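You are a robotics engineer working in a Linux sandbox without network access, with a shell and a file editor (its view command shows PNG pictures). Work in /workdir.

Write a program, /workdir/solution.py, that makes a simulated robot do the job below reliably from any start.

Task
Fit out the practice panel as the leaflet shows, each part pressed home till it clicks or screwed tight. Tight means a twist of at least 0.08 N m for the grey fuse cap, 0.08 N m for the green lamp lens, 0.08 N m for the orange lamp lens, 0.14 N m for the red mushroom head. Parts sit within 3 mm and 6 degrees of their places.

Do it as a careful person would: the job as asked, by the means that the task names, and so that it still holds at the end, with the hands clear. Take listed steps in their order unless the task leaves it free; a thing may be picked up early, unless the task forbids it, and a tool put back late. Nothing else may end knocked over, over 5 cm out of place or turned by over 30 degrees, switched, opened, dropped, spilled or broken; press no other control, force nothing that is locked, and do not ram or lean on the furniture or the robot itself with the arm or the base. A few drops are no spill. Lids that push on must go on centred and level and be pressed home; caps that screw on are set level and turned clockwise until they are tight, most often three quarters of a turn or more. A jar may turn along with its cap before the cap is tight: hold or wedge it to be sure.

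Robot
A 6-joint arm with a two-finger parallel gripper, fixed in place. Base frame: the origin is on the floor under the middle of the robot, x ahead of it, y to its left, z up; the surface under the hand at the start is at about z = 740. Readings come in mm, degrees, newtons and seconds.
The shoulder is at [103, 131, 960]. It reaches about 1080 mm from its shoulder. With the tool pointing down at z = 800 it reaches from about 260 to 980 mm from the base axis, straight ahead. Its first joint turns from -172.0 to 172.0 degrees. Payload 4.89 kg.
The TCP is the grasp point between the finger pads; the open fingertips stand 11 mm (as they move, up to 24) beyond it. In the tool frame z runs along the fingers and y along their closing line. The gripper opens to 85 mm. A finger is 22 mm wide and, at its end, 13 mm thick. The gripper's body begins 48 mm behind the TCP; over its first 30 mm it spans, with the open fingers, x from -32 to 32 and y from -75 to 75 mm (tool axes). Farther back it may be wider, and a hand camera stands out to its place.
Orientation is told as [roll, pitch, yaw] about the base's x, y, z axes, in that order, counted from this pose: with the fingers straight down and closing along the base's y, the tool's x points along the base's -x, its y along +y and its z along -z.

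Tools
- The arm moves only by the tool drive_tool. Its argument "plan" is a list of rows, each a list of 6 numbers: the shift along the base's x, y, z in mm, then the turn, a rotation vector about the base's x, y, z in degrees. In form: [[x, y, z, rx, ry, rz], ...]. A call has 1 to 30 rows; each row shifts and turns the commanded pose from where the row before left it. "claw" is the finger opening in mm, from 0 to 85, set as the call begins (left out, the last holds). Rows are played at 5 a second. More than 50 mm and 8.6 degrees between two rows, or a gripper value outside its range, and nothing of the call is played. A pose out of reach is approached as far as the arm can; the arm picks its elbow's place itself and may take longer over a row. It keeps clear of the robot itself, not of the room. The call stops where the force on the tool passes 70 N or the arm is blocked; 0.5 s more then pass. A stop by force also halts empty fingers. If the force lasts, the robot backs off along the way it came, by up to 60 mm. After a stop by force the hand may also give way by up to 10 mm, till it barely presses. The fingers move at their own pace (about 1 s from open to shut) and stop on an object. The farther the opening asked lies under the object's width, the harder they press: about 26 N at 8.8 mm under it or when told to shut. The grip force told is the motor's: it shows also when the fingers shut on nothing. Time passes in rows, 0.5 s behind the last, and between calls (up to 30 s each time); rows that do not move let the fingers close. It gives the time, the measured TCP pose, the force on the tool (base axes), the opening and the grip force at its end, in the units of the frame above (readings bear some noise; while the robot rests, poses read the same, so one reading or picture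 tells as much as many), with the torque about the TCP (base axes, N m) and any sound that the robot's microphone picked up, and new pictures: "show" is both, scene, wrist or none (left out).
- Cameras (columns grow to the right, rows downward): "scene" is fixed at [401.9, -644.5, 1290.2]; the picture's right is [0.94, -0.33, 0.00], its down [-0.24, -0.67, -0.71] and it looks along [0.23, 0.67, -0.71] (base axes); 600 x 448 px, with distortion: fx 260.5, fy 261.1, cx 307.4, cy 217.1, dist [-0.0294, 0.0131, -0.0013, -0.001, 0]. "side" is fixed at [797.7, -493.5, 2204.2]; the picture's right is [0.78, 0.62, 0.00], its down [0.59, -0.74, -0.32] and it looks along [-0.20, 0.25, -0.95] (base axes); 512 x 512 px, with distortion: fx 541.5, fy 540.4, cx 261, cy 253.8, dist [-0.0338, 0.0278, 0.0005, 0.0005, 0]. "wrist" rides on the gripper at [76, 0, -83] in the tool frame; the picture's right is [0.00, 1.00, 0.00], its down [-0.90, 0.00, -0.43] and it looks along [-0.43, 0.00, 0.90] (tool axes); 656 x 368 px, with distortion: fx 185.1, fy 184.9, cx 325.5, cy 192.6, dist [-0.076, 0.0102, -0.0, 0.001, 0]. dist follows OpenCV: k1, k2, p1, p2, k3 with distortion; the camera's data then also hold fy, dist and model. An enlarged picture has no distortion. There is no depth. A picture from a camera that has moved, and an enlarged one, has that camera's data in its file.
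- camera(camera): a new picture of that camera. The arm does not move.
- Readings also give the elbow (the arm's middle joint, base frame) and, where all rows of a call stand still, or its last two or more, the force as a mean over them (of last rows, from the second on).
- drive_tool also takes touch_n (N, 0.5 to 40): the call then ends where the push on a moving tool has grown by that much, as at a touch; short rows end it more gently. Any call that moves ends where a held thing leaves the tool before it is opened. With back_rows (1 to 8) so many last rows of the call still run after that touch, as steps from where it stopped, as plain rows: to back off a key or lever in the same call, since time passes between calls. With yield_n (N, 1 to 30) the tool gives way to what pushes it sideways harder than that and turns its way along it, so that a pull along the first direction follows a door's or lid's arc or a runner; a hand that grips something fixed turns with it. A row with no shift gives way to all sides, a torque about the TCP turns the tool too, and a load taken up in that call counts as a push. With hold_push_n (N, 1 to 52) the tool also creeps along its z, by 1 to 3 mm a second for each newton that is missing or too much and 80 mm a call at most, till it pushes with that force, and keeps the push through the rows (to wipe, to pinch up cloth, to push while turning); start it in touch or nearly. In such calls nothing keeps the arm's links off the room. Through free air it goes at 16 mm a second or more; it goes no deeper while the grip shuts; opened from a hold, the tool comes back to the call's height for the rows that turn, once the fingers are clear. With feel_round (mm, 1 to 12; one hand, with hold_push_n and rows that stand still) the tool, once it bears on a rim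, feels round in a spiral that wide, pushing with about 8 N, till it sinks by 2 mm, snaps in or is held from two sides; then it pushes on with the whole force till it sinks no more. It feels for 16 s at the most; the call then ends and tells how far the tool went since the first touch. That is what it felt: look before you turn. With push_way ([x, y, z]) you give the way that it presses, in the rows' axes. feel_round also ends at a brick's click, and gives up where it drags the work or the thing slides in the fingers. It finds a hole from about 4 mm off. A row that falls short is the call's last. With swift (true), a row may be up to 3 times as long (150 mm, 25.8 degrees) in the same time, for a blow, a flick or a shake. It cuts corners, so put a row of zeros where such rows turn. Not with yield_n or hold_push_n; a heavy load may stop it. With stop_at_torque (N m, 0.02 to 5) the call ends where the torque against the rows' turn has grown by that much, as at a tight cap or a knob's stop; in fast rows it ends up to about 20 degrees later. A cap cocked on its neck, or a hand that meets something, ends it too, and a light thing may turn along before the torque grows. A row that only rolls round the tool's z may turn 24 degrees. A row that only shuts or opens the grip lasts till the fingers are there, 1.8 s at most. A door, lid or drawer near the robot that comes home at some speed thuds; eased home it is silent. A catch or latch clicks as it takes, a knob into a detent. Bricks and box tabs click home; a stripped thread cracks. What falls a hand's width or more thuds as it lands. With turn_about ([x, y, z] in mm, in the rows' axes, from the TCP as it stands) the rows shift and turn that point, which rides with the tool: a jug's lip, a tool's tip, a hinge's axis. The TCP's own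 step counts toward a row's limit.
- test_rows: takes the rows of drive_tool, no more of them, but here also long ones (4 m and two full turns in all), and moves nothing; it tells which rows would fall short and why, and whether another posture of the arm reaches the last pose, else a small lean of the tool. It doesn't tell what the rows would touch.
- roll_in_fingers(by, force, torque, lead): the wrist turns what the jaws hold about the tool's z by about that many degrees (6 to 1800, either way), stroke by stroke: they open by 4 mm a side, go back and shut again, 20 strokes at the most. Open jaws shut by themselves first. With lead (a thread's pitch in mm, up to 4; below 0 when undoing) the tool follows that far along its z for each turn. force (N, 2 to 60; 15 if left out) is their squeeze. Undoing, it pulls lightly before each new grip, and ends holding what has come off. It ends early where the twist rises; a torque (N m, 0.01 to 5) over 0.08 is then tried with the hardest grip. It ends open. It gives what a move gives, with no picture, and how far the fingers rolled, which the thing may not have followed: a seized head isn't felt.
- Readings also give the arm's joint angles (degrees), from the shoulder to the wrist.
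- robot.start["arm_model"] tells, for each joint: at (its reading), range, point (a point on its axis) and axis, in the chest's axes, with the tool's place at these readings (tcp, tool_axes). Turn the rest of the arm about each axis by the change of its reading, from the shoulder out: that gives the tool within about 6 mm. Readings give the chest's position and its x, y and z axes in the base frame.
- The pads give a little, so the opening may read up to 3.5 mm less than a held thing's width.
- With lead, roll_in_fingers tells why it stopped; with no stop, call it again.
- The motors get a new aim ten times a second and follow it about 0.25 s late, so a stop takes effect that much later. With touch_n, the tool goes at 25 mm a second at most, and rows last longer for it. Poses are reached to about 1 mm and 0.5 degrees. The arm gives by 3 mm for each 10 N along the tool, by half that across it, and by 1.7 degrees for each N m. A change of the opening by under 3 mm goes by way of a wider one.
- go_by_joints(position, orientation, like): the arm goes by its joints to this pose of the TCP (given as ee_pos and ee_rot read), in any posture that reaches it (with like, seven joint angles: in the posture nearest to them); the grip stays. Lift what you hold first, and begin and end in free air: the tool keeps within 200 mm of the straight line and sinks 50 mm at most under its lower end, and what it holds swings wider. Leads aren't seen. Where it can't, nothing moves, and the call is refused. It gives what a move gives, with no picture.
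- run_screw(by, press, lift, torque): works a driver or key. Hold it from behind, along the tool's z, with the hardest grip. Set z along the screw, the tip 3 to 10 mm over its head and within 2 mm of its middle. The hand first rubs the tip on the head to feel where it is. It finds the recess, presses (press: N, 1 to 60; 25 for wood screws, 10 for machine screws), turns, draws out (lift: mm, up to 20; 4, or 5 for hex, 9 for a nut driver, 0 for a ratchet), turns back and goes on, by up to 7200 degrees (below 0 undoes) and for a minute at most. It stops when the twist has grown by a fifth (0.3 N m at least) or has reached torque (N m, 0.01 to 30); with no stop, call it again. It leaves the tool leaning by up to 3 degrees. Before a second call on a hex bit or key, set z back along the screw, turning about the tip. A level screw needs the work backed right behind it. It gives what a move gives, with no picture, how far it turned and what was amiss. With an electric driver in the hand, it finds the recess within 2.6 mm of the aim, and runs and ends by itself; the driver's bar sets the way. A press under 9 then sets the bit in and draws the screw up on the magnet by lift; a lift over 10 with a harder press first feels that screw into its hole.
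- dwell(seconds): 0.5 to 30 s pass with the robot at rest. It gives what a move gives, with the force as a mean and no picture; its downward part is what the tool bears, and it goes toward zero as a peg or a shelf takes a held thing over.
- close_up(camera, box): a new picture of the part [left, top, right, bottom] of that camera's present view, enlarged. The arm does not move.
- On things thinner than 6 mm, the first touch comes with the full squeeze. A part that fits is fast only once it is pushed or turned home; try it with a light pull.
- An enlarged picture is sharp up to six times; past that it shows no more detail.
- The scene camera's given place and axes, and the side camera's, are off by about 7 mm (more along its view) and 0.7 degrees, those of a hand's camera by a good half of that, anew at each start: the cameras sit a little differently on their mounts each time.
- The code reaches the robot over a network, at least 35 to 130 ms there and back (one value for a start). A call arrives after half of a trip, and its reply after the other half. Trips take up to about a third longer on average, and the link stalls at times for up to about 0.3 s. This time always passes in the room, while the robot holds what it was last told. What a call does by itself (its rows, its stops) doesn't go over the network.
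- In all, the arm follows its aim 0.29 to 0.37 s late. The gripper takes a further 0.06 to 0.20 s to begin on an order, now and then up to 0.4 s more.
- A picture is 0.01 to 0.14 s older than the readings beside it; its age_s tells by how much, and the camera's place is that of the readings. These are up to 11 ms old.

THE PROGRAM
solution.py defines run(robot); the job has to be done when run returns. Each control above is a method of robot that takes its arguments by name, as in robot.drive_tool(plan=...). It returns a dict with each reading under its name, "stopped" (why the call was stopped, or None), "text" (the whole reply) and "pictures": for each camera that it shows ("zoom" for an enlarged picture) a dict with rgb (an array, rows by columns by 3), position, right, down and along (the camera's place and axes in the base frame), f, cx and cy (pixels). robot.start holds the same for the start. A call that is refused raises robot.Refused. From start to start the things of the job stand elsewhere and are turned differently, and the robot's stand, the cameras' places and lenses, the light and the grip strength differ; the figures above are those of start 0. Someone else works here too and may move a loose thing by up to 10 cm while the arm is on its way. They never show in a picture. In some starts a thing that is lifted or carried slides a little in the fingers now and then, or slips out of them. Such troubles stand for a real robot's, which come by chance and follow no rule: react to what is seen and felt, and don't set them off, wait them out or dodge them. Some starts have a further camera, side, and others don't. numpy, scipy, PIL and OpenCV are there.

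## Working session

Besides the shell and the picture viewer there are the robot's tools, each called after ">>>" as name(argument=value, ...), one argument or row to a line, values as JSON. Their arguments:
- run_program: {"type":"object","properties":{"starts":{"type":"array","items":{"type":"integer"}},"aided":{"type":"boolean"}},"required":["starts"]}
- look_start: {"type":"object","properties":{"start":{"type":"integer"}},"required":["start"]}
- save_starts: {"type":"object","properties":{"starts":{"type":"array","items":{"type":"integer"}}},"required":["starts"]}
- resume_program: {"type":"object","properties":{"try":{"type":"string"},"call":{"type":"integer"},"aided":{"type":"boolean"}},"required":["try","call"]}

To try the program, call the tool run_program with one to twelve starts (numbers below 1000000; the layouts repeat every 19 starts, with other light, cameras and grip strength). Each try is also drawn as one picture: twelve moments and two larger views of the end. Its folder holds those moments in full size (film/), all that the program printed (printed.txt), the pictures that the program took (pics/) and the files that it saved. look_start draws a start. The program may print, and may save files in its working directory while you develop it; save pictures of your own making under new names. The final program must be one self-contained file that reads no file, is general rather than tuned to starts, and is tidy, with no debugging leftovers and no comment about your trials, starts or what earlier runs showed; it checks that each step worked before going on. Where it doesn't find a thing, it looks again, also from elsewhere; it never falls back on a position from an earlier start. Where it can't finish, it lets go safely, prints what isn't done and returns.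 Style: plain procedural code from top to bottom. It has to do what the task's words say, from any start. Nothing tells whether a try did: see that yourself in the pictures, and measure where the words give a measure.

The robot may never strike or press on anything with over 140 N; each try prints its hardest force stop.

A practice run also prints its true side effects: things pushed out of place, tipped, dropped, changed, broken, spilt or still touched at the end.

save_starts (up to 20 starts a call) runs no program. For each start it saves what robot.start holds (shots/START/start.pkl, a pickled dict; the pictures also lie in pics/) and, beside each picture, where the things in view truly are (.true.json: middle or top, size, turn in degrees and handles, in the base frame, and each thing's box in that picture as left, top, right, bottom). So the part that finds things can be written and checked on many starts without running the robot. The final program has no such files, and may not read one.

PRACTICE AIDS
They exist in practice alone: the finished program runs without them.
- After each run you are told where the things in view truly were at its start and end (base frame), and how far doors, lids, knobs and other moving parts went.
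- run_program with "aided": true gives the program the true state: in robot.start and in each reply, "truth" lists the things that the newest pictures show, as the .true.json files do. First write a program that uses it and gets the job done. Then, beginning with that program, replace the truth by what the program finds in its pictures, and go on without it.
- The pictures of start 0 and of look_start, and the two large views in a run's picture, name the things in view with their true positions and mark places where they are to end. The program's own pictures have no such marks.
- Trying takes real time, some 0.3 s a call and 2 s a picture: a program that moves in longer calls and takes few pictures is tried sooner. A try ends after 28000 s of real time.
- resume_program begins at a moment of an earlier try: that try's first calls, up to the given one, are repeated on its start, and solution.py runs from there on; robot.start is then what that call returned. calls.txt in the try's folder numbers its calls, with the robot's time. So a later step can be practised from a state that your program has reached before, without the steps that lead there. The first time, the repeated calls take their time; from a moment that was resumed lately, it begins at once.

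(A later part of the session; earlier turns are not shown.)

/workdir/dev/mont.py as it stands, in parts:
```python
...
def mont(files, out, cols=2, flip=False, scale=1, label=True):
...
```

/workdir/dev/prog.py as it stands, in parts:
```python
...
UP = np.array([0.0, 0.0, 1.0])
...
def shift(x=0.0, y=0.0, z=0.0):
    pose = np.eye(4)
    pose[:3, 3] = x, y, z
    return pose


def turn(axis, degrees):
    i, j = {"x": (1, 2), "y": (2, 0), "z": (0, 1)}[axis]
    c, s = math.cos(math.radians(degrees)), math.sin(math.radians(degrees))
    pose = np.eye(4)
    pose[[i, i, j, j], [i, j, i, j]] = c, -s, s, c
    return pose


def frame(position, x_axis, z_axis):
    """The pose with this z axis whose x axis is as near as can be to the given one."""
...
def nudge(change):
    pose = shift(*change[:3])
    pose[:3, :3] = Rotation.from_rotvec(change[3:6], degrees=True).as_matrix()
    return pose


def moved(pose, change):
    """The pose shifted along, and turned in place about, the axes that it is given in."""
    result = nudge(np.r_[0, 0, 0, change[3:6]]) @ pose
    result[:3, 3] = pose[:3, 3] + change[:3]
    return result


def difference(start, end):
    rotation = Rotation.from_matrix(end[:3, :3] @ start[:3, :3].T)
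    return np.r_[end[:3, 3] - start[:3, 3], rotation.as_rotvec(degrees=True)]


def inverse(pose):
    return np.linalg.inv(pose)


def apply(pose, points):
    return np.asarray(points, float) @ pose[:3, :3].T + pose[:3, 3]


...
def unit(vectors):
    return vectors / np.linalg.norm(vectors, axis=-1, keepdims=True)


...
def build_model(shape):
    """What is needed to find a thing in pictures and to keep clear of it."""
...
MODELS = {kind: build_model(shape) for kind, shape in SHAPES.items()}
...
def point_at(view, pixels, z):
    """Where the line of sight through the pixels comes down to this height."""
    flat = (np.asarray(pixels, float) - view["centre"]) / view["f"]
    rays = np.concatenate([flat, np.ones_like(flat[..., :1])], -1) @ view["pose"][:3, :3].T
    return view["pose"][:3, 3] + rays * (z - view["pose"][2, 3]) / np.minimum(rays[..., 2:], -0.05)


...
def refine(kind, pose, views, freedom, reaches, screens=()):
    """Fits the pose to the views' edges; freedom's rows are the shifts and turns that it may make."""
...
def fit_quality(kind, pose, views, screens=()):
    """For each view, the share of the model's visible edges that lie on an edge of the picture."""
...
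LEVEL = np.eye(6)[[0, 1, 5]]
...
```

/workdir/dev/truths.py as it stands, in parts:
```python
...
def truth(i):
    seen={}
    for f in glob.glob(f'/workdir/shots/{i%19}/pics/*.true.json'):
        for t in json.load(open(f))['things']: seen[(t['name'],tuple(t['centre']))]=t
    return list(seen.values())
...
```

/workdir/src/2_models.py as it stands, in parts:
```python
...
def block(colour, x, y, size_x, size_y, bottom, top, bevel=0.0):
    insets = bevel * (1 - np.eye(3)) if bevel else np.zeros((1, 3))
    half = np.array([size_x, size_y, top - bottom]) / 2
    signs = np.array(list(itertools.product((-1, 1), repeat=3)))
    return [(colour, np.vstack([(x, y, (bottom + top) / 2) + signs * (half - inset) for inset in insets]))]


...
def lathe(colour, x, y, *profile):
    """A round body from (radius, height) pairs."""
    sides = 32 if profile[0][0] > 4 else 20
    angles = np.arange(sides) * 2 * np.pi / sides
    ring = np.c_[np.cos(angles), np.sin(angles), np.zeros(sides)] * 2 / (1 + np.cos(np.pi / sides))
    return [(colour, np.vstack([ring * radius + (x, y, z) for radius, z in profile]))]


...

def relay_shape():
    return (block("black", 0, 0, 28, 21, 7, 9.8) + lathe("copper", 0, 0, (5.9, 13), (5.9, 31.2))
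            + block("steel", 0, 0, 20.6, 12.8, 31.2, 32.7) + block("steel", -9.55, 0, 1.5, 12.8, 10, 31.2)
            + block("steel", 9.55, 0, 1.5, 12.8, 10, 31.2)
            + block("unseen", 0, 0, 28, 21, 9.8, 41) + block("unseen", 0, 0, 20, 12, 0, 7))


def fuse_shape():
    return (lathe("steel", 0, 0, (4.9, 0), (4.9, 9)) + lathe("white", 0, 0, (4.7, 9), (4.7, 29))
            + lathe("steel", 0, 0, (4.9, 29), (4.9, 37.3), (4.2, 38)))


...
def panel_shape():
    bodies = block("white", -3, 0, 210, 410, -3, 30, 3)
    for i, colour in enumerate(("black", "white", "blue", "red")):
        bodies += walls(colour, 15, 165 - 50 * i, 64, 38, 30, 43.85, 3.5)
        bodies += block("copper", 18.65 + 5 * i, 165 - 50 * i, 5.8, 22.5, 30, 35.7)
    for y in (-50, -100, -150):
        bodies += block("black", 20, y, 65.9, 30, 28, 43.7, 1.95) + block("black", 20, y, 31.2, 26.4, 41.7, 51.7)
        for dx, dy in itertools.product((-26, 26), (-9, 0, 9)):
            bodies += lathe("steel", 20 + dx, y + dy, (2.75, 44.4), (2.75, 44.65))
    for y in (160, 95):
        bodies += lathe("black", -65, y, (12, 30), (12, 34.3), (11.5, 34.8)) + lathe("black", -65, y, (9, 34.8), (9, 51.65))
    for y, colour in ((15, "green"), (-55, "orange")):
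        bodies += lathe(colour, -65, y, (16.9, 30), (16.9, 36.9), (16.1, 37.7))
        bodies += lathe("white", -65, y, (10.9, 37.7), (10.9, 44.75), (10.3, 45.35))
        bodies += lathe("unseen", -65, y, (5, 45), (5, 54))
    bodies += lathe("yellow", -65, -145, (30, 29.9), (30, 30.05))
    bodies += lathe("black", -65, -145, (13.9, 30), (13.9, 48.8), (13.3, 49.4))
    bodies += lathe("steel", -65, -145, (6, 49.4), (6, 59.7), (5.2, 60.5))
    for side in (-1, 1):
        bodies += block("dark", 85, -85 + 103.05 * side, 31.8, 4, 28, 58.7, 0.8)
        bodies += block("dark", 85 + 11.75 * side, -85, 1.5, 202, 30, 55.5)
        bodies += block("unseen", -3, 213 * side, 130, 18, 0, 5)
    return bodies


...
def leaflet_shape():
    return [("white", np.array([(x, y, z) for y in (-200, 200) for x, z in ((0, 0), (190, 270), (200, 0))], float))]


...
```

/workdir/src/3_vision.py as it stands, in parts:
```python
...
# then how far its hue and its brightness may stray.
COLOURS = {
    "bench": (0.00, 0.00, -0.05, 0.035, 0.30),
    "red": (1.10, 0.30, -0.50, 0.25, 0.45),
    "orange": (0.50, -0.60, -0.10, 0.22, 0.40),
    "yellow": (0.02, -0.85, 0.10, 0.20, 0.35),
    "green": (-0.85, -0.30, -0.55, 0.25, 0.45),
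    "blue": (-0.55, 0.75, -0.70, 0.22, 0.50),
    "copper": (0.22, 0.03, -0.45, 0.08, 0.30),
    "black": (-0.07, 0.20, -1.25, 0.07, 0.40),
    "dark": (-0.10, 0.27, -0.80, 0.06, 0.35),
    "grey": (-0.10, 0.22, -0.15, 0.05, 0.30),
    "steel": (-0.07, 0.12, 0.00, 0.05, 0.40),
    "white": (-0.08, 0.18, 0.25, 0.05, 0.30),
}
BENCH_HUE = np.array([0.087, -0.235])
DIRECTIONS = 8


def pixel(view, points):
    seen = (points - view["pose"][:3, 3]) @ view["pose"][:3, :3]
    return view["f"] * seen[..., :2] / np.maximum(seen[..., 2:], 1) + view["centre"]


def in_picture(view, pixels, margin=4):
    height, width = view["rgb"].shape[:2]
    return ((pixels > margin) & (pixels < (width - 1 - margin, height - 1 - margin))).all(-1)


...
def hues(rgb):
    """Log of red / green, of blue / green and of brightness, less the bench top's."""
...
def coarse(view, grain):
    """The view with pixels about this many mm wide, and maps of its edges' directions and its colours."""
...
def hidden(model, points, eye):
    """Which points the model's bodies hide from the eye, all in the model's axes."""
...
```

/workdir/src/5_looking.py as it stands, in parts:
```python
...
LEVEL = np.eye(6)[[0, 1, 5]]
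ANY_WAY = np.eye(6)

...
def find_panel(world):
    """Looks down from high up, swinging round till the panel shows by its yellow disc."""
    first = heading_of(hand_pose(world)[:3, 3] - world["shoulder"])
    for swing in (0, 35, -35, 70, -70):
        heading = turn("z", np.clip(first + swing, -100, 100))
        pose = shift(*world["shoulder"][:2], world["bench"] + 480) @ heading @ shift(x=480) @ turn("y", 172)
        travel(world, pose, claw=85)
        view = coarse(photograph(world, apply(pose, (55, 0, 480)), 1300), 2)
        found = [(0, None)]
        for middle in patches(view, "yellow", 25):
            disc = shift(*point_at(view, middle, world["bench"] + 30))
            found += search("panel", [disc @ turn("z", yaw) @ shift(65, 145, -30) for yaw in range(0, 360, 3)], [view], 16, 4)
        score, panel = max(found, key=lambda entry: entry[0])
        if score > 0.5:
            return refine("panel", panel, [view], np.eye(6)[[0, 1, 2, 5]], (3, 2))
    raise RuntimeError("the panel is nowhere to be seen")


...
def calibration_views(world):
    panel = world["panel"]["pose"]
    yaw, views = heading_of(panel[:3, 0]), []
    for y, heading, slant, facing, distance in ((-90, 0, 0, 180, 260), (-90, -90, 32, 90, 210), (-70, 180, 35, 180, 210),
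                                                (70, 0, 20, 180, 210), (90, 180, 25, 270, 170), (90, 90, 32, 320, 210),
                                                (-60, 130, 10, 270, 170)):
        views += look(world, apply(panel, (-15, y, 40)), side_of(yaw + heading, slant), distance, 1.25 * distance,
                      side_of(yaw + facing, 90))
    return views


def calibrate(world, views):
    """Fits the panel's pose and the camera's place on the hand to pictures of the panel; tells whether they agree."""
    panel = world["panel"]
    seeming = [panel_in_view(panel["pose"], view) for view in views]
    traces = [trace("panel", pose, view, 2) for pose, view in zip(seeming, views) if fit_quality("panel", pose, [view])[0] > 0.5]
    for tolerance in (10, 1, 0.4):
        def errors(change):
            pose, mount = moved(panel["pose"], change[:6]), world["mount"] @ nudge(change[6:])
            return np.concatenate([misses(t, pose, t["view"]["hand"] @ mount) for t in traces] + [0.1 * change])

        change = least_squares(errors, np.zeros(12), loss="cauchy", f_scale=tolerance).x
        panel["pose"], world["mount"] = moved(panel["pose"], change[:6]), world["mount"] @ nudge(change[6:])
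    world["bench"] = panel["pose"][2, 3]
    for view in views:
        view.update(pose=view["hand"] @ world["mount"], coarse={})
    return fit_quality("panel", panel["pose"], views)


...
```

View /workdir/pics/a.png

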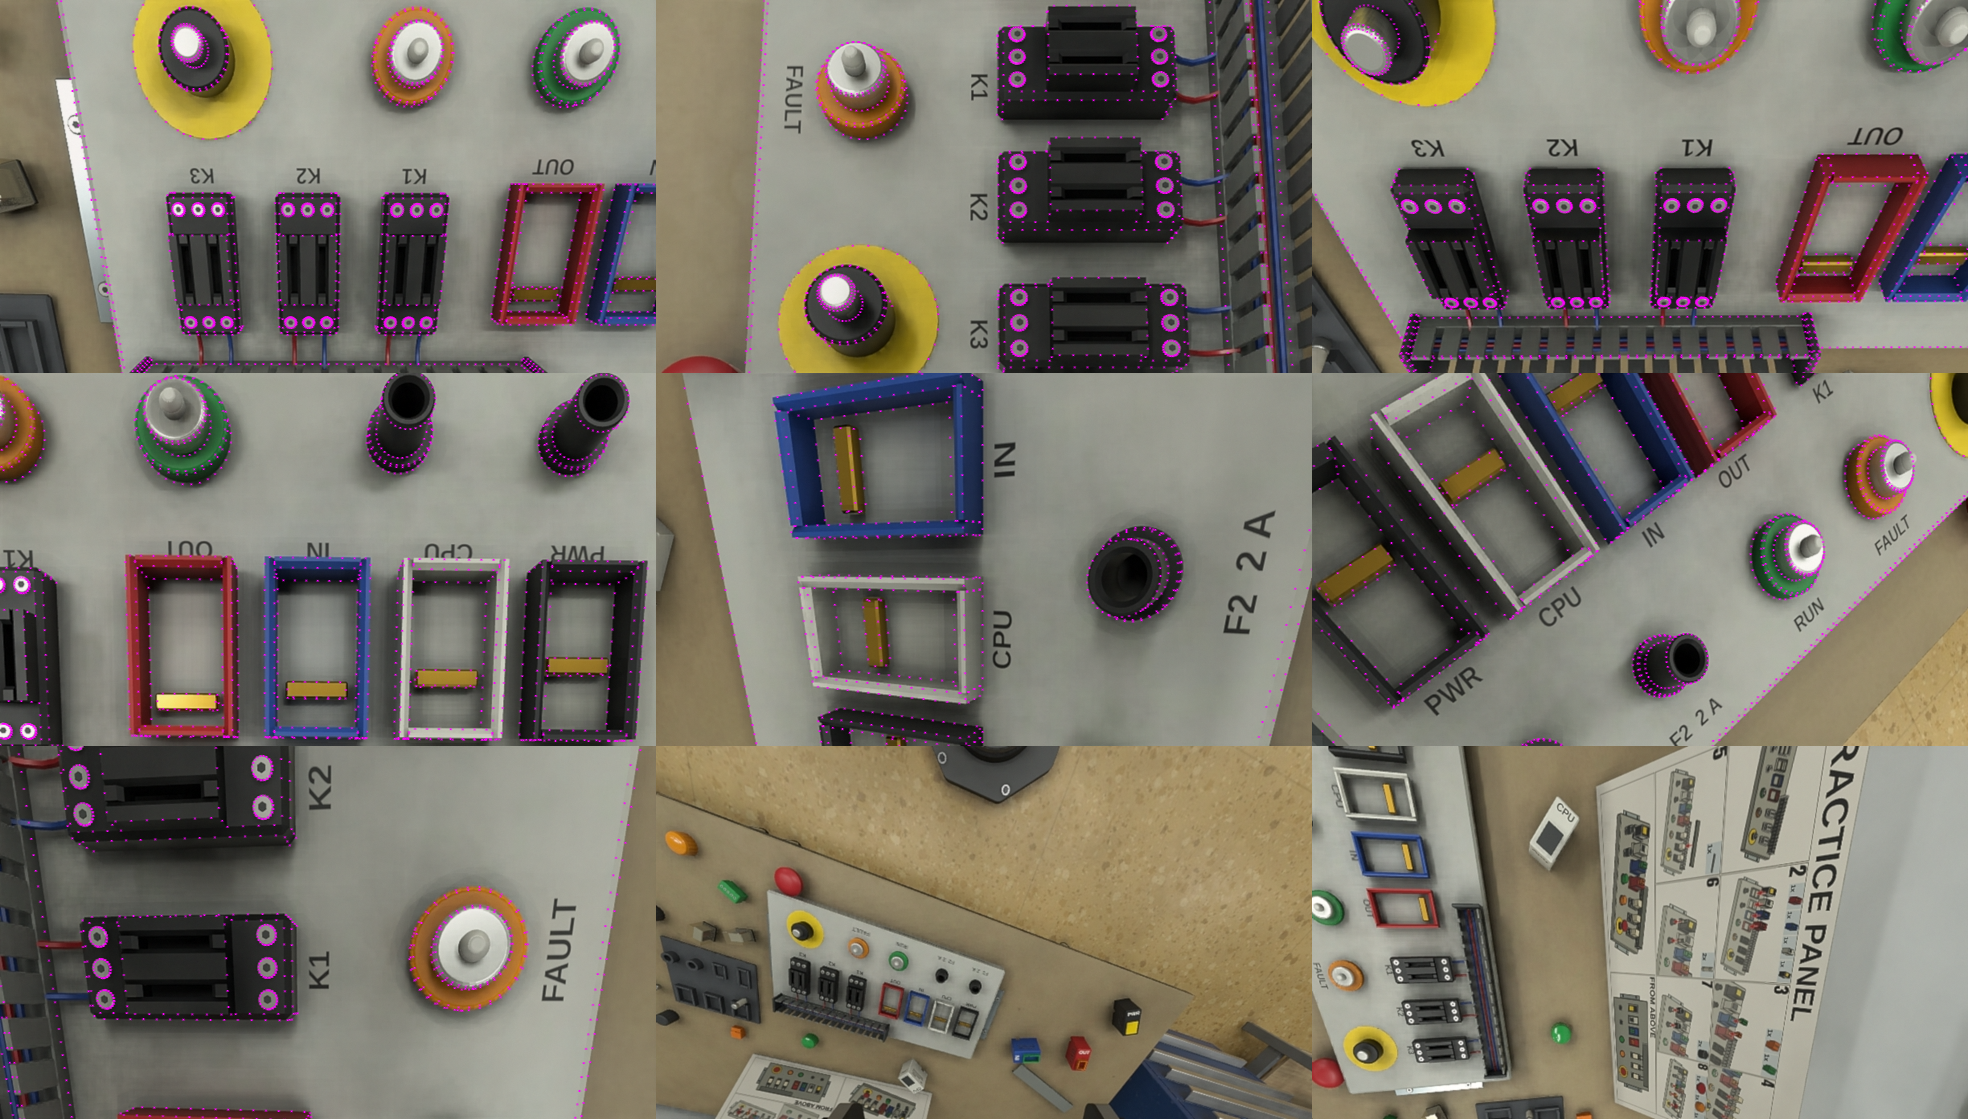

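```bash
cd /workdir; python3 - <<'E'
import sys; sys.path.insert(0,'dev')
from dbg import *
D=load('011_start0')
mont([v['rgb'][...,::-1] for v in D['survey']],'pics/a.png',3)
for v in D['survey']: print(v['pose'][:3,3],round(v['grain'],2),end=' | ')
E
```

```text
[ 348.09 -592.91 1123.77] 0.71 | [ 354.24 -201.09 1125.57] 0.71 | [ 352.29 -174.83 1126.59] 0.71 | [ 357.    215.92 1124.07] 0.71 | [ 358.9   245.98 1129.2 ] 0.71 | [ 362.79  636.4  1126.23] 0.71 | [ 540.98  619.05 1128.44] 0.71 | [ 539.51  258.48 1128.07] 0.71 | [ 537.52  198.93 1124.67] 0.71 | [ 534.59 -161.14 1122.58] 0.71 | [ 534.2  -220.54 1125.73] 0.71 | [ 528.49 -579.62 1120.99] 0.71 | [ 715.28 -561.54 1123.14] 0.71 | [ 719.51 -245.2  1122.68] 0.71 | [ 719.11 -138.4  1123.26] 0.71 | [ 723.65  175.5  1122.08] 0.71 | [ 723.23  280.24 1125.56] 0.71 | [ 726.12  592.43 1124.08] 0.71 | 
```

View /workdir/pics/a.png

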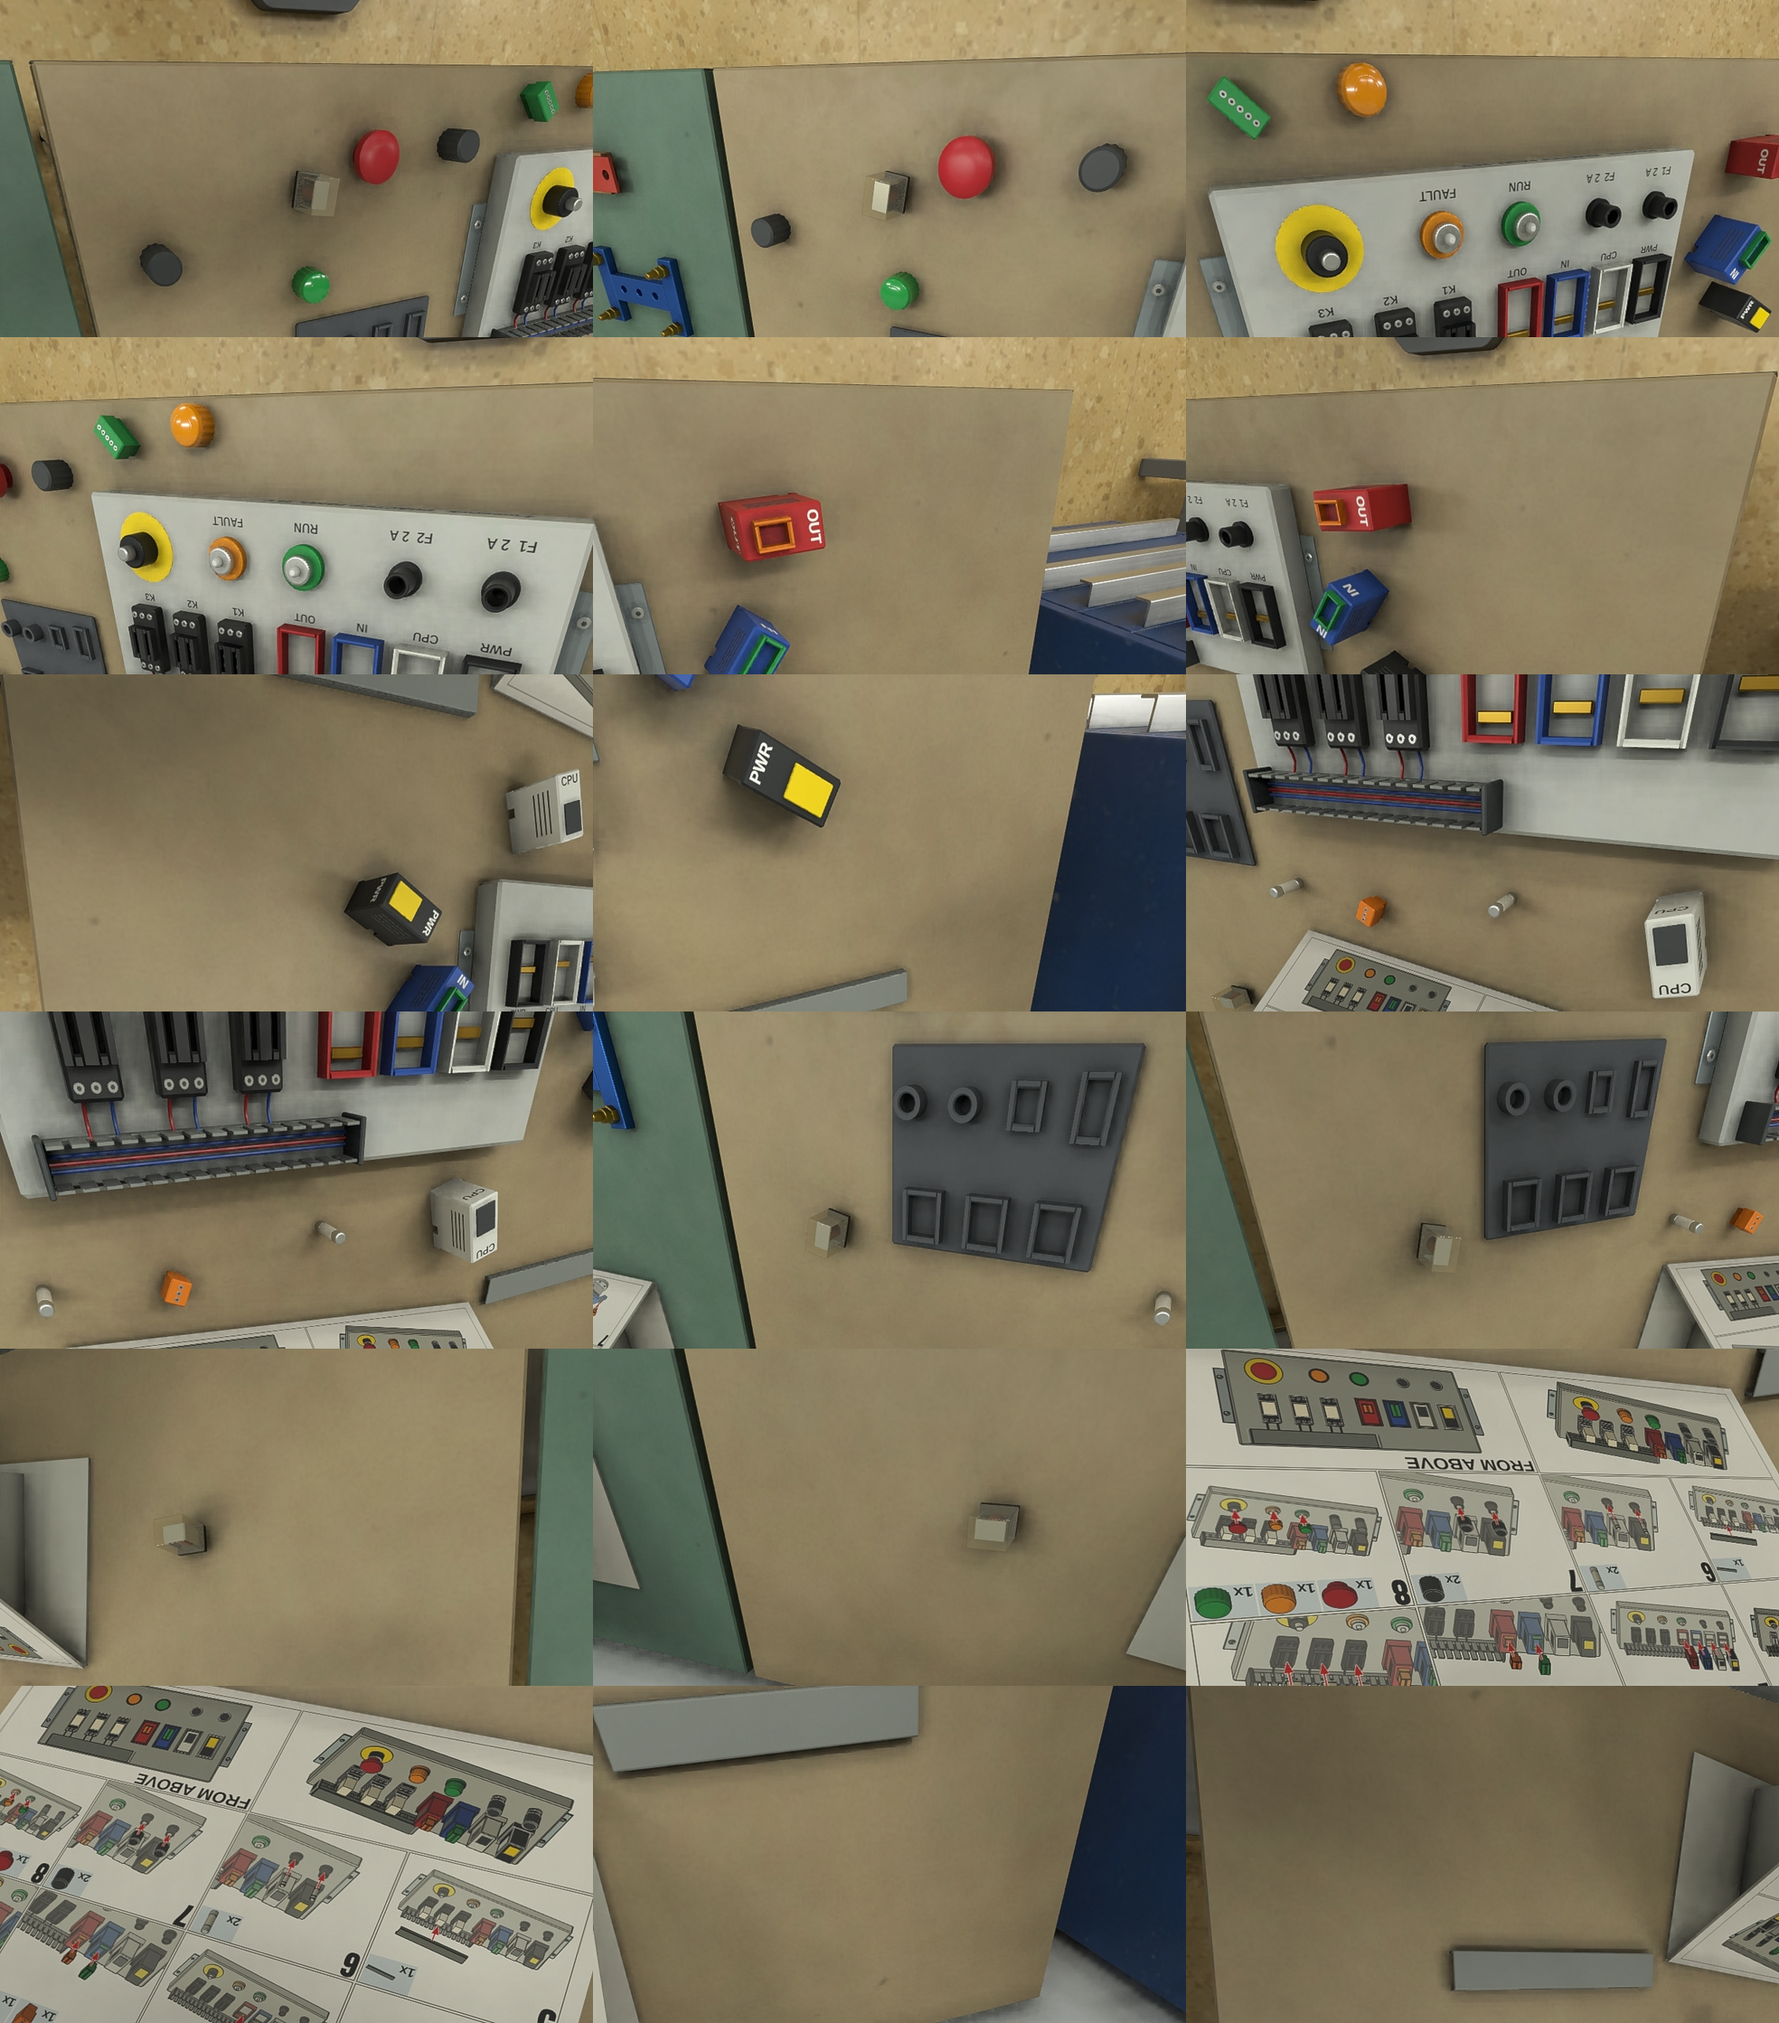

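```bash
cd /workdir; python3 - <<'E'
s=open('dev/dbg.py').read()
s+='''
def recal(run):
    D=load(run); w=D['world']; V=D['views']; n0=D['over'][0]['n']+1; n1=D['survey'][0]['n']; views=V[n0:n1]
    import os
    f=f'/workdir/runs/{run}/recal.pkl'
    if not os.path.exists(f):
        w['mount']=inverse(views[0]['hand'])@views[0]['pose']; calibrate(w,views); pickle.dump((w['mount'],w['panel']['pose']),open(f,'wb'))
    w['mount'],w['panel']['pose']=pickle.load(open(f,'rb')); w['bench']=w['panel']['pose'][2,3]
    for v in V+D['survey']+D['over']: v['pose']=v['hand']@w['mount']
    return D
'''
open('dev/dbg.py','w').write(s)
s=open('src/5_looking.py').read()
s=s.replace('''        def errors(change):
            pose, mount = moved(panel["pose"], change[:6]), world["mount"] @ nudge(change[6:])''','''        def errors(change):
            pose, mount = moved(panel["pose"], change[:4] @ UPRIGHT), world["mount"] @ nudge(change[4:])''')
s=s.replace('np.zeros(12), loss','np.zeros(10), loss').replace('moved(panel["pose"], change[:6]), world["mount"] @ nudge(change[6:])','moved(panel["pose"], change[:4] @ UPRIGHT), world["mount"] @ nudge(change[4:])')
s=s.replace('ANY_WAY = np.eye(6)','UPRIGHT = np.eye(6)[[0, 1, 2, 5]]\nANY_WAY = np.eye(6)').replace('np.eye(6)[[0, 1, 2, 5]], (3, 2))','UPRIGHT, (3, 2))')
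s=s.replace('''    panel = world["panel"]
    seeming''','''    panel = world["panel"]
    panel["pose"] = frame(panel["pose"][:3, 3], panel["pose"][:3, 0], UP)
    seeming''')
open('src/5_looking.py','w').write(s)
E
python3 - <<'E'
import sys; sys.path.insert(0,'/workdir/dev')
from dbg import *
out=[]
for r in ('011_start0','011_start3'):
    D=recal(r); print(difference(np.eye(4),D['world']['panel']['pose']))
    out.append(D['over'][0]['rgb'][...,::-1])
D=recal('011_start0'); S=D['survey']
k=1968/1797
def bp(i,x,y,z=740): return point_at(S[i],(x*k%656,y*k%373),z)
print(bp(12,87,1684),bp(12,90,1473),bp(17,1686,1982),bp(17,1711,1771))
mont(out,'/workdir/pics/a.png',2,scale=1.5)
E
```

```text
[512.99  30.06 740.18   0.     0.    -0.01]
[483.1  454.61 740.37   0.     0.    44.93]
[ 731.65 -180.38  740.  ] [ 921.68 -201.95  740.  ] [777.27 229.69 740.  ] [969.16 211.84 740.  ]
```

View /workdir/pics/a.png

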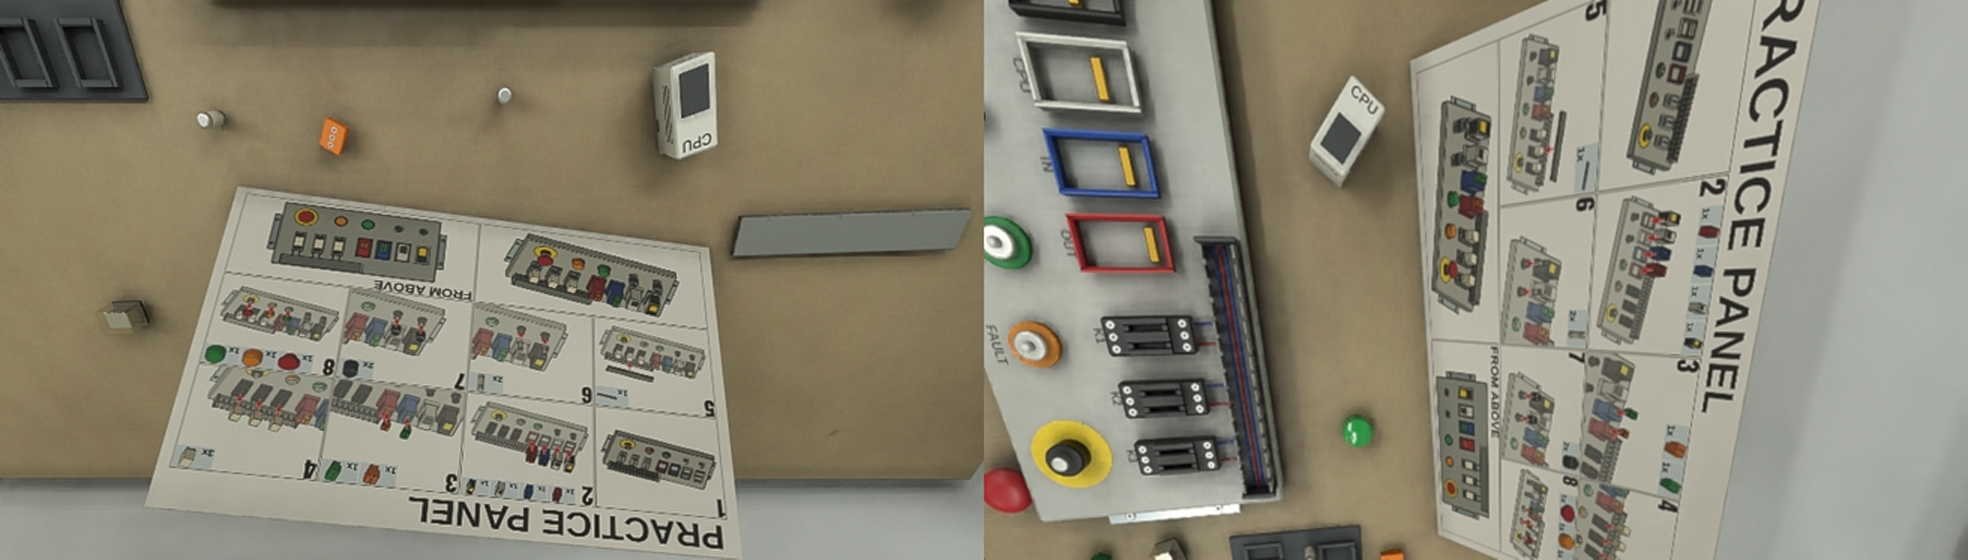

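```bash
cd /workdir; cat > dev/t3.py <<'E'
from dbg import *
import prog
D=recal('011_start0'); v=D['over'][0]
a=np.array([731.65,-180.38,740]); b=np.array([777.27,229.69,740]); y=unit(b-a); x=np.cross(y,UP)
T=frame((a+b)/2,x,UP)
e=v['pose'][:3,3]; d=point_at(v,(146/1.5,506/1.5),740)-e; p=e+d*((a-e)@y)/(d@y); print(apply(inverse(T),p))
D3=recal('011_start3')
def mk(W,tx,tz): prog.MODELS['leaflet']=build_model([("white", np.array([(x, y, z) for y in (-W/2, W/2) for x, z in ((0, 0),(0,2), (tx, tz), (192, 0))], float))])
q=apply(inverse(T),p)
views=[v]+D['survey'][6:]
best=[]
for W in (410,412,414):
  for dz in (-6,-3,0,3,6):
    for dx in (-4,-2,0,2,4):
        mk(W,q[0]+dx,q[2]+dz); P=refine('leaflet',T,views[:1]+views[7:8]+views[-1:],LEVEL,(3,2)); best.append((np.mean(fit_quality('leaflet',P,views[:1]+views[7:8]+views[-1:])),W,q[0]+dx,q[2]+dz))
print(np.array(sorted(best)[-4:]))
E
python3 dev/t3.py
```

```text
[ 150.1  -206.3   262.15]
[[  0.67 414.   146.1  256.15]
 [  0.68 414.   150.1  265.15]
 [  0.7  414.   148.1  265.15]
 [  0.71 414.   150.1  262.15]]
```

```bash
cd /workdir; python3 - <<'E'
s=open('src/2_models.py').read()
s=s.replace('''[("white", np.array([(x, y, z) for y in (-200, 200) for x, z in ((0, 0), (190, 270), (200, 0))], float))]''','''[("paper", np.array([(x, y, z) for y in (-207, 207) for x, z in ((0, 0), (150, 263), (192, 0))], float))]''')
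open('src/2_models.py','w').write(s)
s=open('src/3_vision.py').read()
s=s.replace('''    "white": (-0.08''','''    "paper": (-0.06, 0.13, 0.15, 0.05, 0.35),
    "white": (-0.08''')
open('src/3_vision.py','w').write(s)
s=open('dev/dbg.py').read()
s+='''
NAMES={'white fuse':'fuse','black power module':'power module','white processor module':'processor module','blue input module':'input module','red output module':'output module','clear relay':'relay','grey fuse cap':'fuse cap','green lamp lens':'green lens','orange lamp lens':'orange lens','red mushroom head':'mushroom head'}
def true_things(i):
    return [dict(kind=NAMES.get(t['name'],t['name']),pose=shift(*t['centre'][:2],t['foot_top_z'][0])@turn('z',t['yaw']+90),tilt=t['tilt'],centre=np.array(t['centre'])) for t in truth(i)]
def samples(kind,pose,view):
    m=MODELS[kind]; eye=apply(inverse(pose),view['pose'][:3,3]); f=m['faces']
    k=((unit(eye-f[:,:3])*f[:,3:]).sum(1)>.3)&~hidden(m,f[:,:3],eye); px=pixel(view,apply(pose,f[:,:3])); k&=in_picture(view,px)
    px=px[k].round().astype(int); return m['colours'][k],hues(view['rgb'])[px[:,1],px[:,0]]
'''
open('dev/dbg.py','w').write(s)
E
cat > dev/t4.py <<'E'
from dbg import *
import collections
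S=collections.defaultdict(list)
for r,i in (('011_start0',0),('011_start3',3)):
    D=recal(r)
    T=[t for t in true_things(i) if t['tilt']<5]+[D['world']['panel']]
    if i==0: T+=[dict(kind='leaflet',pose=shift(754.5,24.6,740)@turn('z',-6.3))]
    for t in T:
        for v in D['survey']:
            if t['kind'] in('panel','leaflet') or in_picture(v,pixel(v,t['pose'][:3,3]),30):
                c,h=samples(t['kind'],t['pose'],v)
                for n in set(c): S[(n,t['kind'],i)].append(h[c==n])
for k in sorted(S):
    h=np.vstack(S[k]); 
    if len(h)>30 and k[2]==0 or k[1] in ('relay','fuse'): print(*k,len(h),np.percentile(h,[15,50,85],axis=0).T.ravel())
E
python3 dev/t4.py
```

```text
black panel 0 501 [-0.12 -0.11 -0.09  0.16  0.19  0.22 -1.43 -1.08 -0.57]
black power module 0 706 [-0.11 -0.08 -0.03  0.07  0.16  0.21 -1.15 -0.85 -0.5 ]
black relay 0 233 [-0.06 -0.05 -0.02  0.04  0.08  0.1  -0.96 -0.44 -0.32]
black relay 3 253 [-0.05 -0.04 -0.01  0.02  0.05  0.09 -1.09 -0.56 -0.44]
blue input module 0 851 [-0.48 -0.35 -0.23  0.55  0.68  0.77 -0.9  -0.64 -0.5 ]
blue panel 0 90 [-0.44 -0.37 -0.17  0.41  0.74  0.78 -1.13 -0.69 -0.26]
copper relay 0 80 [-0.    0.05  0.08  0.03  0.06  0.08 -0.65 -0.53 -0.37]
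copper relay 3 73 [ 0.01  0.07  0.11  0.    0.03  0.06 -0.78 -0.67 -0.6 ]
dark fuse cap 0 685 [-0.13 -0.1  -0.07  0.11  0.18  0.22 -1.1  -0.67 -0.45]
dark panel 0 115 [-0.15 -0.13 -0.08  0.17  0.2   0.23 -0.97 -0.57 -0.29]
dark processor module 0 118 [-0.14 -0.13 -0.12  0.2   0.22  0.24 -0.47 -0.45 -0.42]
green green lens 0 314 [-1.01 -0.78 -0.53 -0.43 -0.38 -0.27 -0.81 -0.43 -0.29]
green green terminal block 0 453 [-0.9  -0.79 -0.48 -0.38 -0.29 -0.2  -0.96 -0.67 -0.21]
green input module 0 158 [-1.09 -0.98 -0.75 -0.33 -0.25  0.09 -1.13 -0.72 -0.35]
orange orange lens 0 277 [ 0.26  0.33  0.36 -1.18 -0.81 -0.41 -0.64 -0.24 -0.05]
orange orange terminal block 0 390 [ 0.31  0.45  0.5  -0.79 -0.57 -0.29 -0.68 -0.49 -0.07]
orange output module 0 42 [ 0.4   0.46  0.61 -0.69 -0.47 -0.29 -0.87 -0.28 -0.07]
paper leaflet 0 3092 [-0.1  -0.09 -0.08  0.13  0.16  0.17 -0.26  0.19  0.42]
red mushroom head 0 306 [ 0.7   0.9   1.03  0.15  0.26  0.29 -0.61 -0.45 -0.24]
red output module 0 444 [ 0.55  0.89  0.98  0.08  0.14  0.21 -0.96 -0.76 -0.34]
red panel 0 71 [ 0.64  0.78  0.93  0.18  0.2   0.23 -1.18 -0.9  -0.47]
steel fuse 0 191 [-0.11 -0.05 -0.02  0.04  0.09  0.19 -0.42 -0.06  0.25]
steel fuse 3 182 [-0.11 -0.09 -0.03  0.05  0.17  0.21 -0.61 -0.21  0.16]
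steel panel 0 31 [-0.11 -0.1  -0.09  0.17  0.19  0.21 -0.34 -0.    0.28]
steel relay 0 317 [-0.08 -0.07 -0.02  0.03  0.08  0.09 -0.36  0.07  0.12]
steel relay 3 393 [-0.07 -0.05 -0.   -0.02  0.05  0.08 -0.5  -0.22  0.03]
white fuse 0 135 [-0.07 -0.06 -0.05  0.09  0.12  0.13 -0.03  0.12  0.21]
white fuse 3 120 [-0.08 -0.06 -0.05  0.11  0.13  0.16 -0.14  0.02  0.09]
white panel 0 2514 [-0.12 -0.1  -0.09  0.16  0.18  0.2  -0.3   0.21  0.35]
white processor module 0 814 [-0.11 -0.09 -0.08  0.13  0.15  0.19 -0.25  0.07  0.49]
yellow panel 0 69 [ 0.02  0.03  0.04 -1.28 -1.12 -0.82 -0.17 -0.05  0.06]
yellow power module 0 118 [ 0.01  0.02  0.02 -1.87 -1.03 -0.8  -0.14 -0.01  0.14]
```

```bash
cd /workdir; python3 - <<'E'
s=open('src/3_vision.py').read()
a=s.index('COLOURS = {'); b=s.index('BENCH_HUE')
s=s[:a]+'''COLOURS = {
    "bench": (0.00, 0.00, -0.10, 0.018, 0.30),
    "red": (0.88, 0.20, -0.60, 0.15, 0.40),
    "orange": (0.42, -0.70, -0.30, 0.17, 0.40),
    "yellow": (0.02, -1.10, 0.00, 0.18, 0.30),
    "green": (-0.80, -0.33, -0.55, 0.18, 0.40),
    "blue": (-0.37, 0.68, -0.65, 0.12, 0.40),
    "black": (-0.09, 0.17, -1.10, 0.04, 0.28),
    "dark": (-0.11, 0.19, -0.70, 0.04, 0.25),
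    "grey": (-0.12, 0.20, -0.15, 0.04, 0.25),
    "steel": (-0.08, 0.14, -0.05, 0.04, 0.35),
    "white": (-0.09, 0.16, 0.15, 0.04, 0.25),
    "paper": (-0.09, 0.16, 0.10, 0.04, 0.35),
    "veiled black": (-0.05, 0.08, -0.70, 0.03, 0.30),
    "veiled steel": (-0.06, 0.07, -0.05, 0.03, 0.30),
    "copper": (0.08, 0.05, -0.55, 0.04, 0.25),
}
'''+s[b:]
open('src/3_vision.py','w').write(s)
s=open('src/2_models.py').read()
a=s.index('def relay_shape'); b=s.index('def fuse_shape')
s=s[:a]+'''def relay_shape():
    bodies = block("veiled black", 0, 0, 28, 21, 7, 9.8) + lathe("copper", 0, 0, (5.9, 13), (5.9, 31.2))
    bodies += block("veiled steel", 0, 0, 20.6, 12.8, 31.2, 32.7)
    for side in (-1, 1):
        bodies += block("veiled steel", 9.55 * side, 0, 1.5, 12.8, 10, 31.2)
    return bodies + block("unseen", 0, 0, 28, 21, 9.8, 41) + block("unseen", 0, 0, 20, 12, 0, 7)


'''+s[b:]
s=s.replace('block("copper", 18.65','block("yellow", 18.65')
open('src/2_models.py','w').write(s)
E
python3 - <<'E'
import sys; sys.path.insert(0,'/workdir/dev')
from dbg import *
out=[]
for r,ii in (('011_start0',(0,11)),('011_start3',(1,10,11))):
    D=recal(r)
    for i in ii:
        c=coarse(D['survey'][i],.9); M=lambda n:c['maps'][8+list(COLOURS).index(n)]
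        out+=[c['rgb'][...,::-1],np.uint8(255*np.dstack([M('veiled steel'),M('veiled black'),M('copper')])),np.uint8(255*np.dstack([M('white'),M('dark'),c['maps'][:8].max(0)]))]
mont(out,'/workdir/pics/a.png',3)
E
```

```text
(no output)
```

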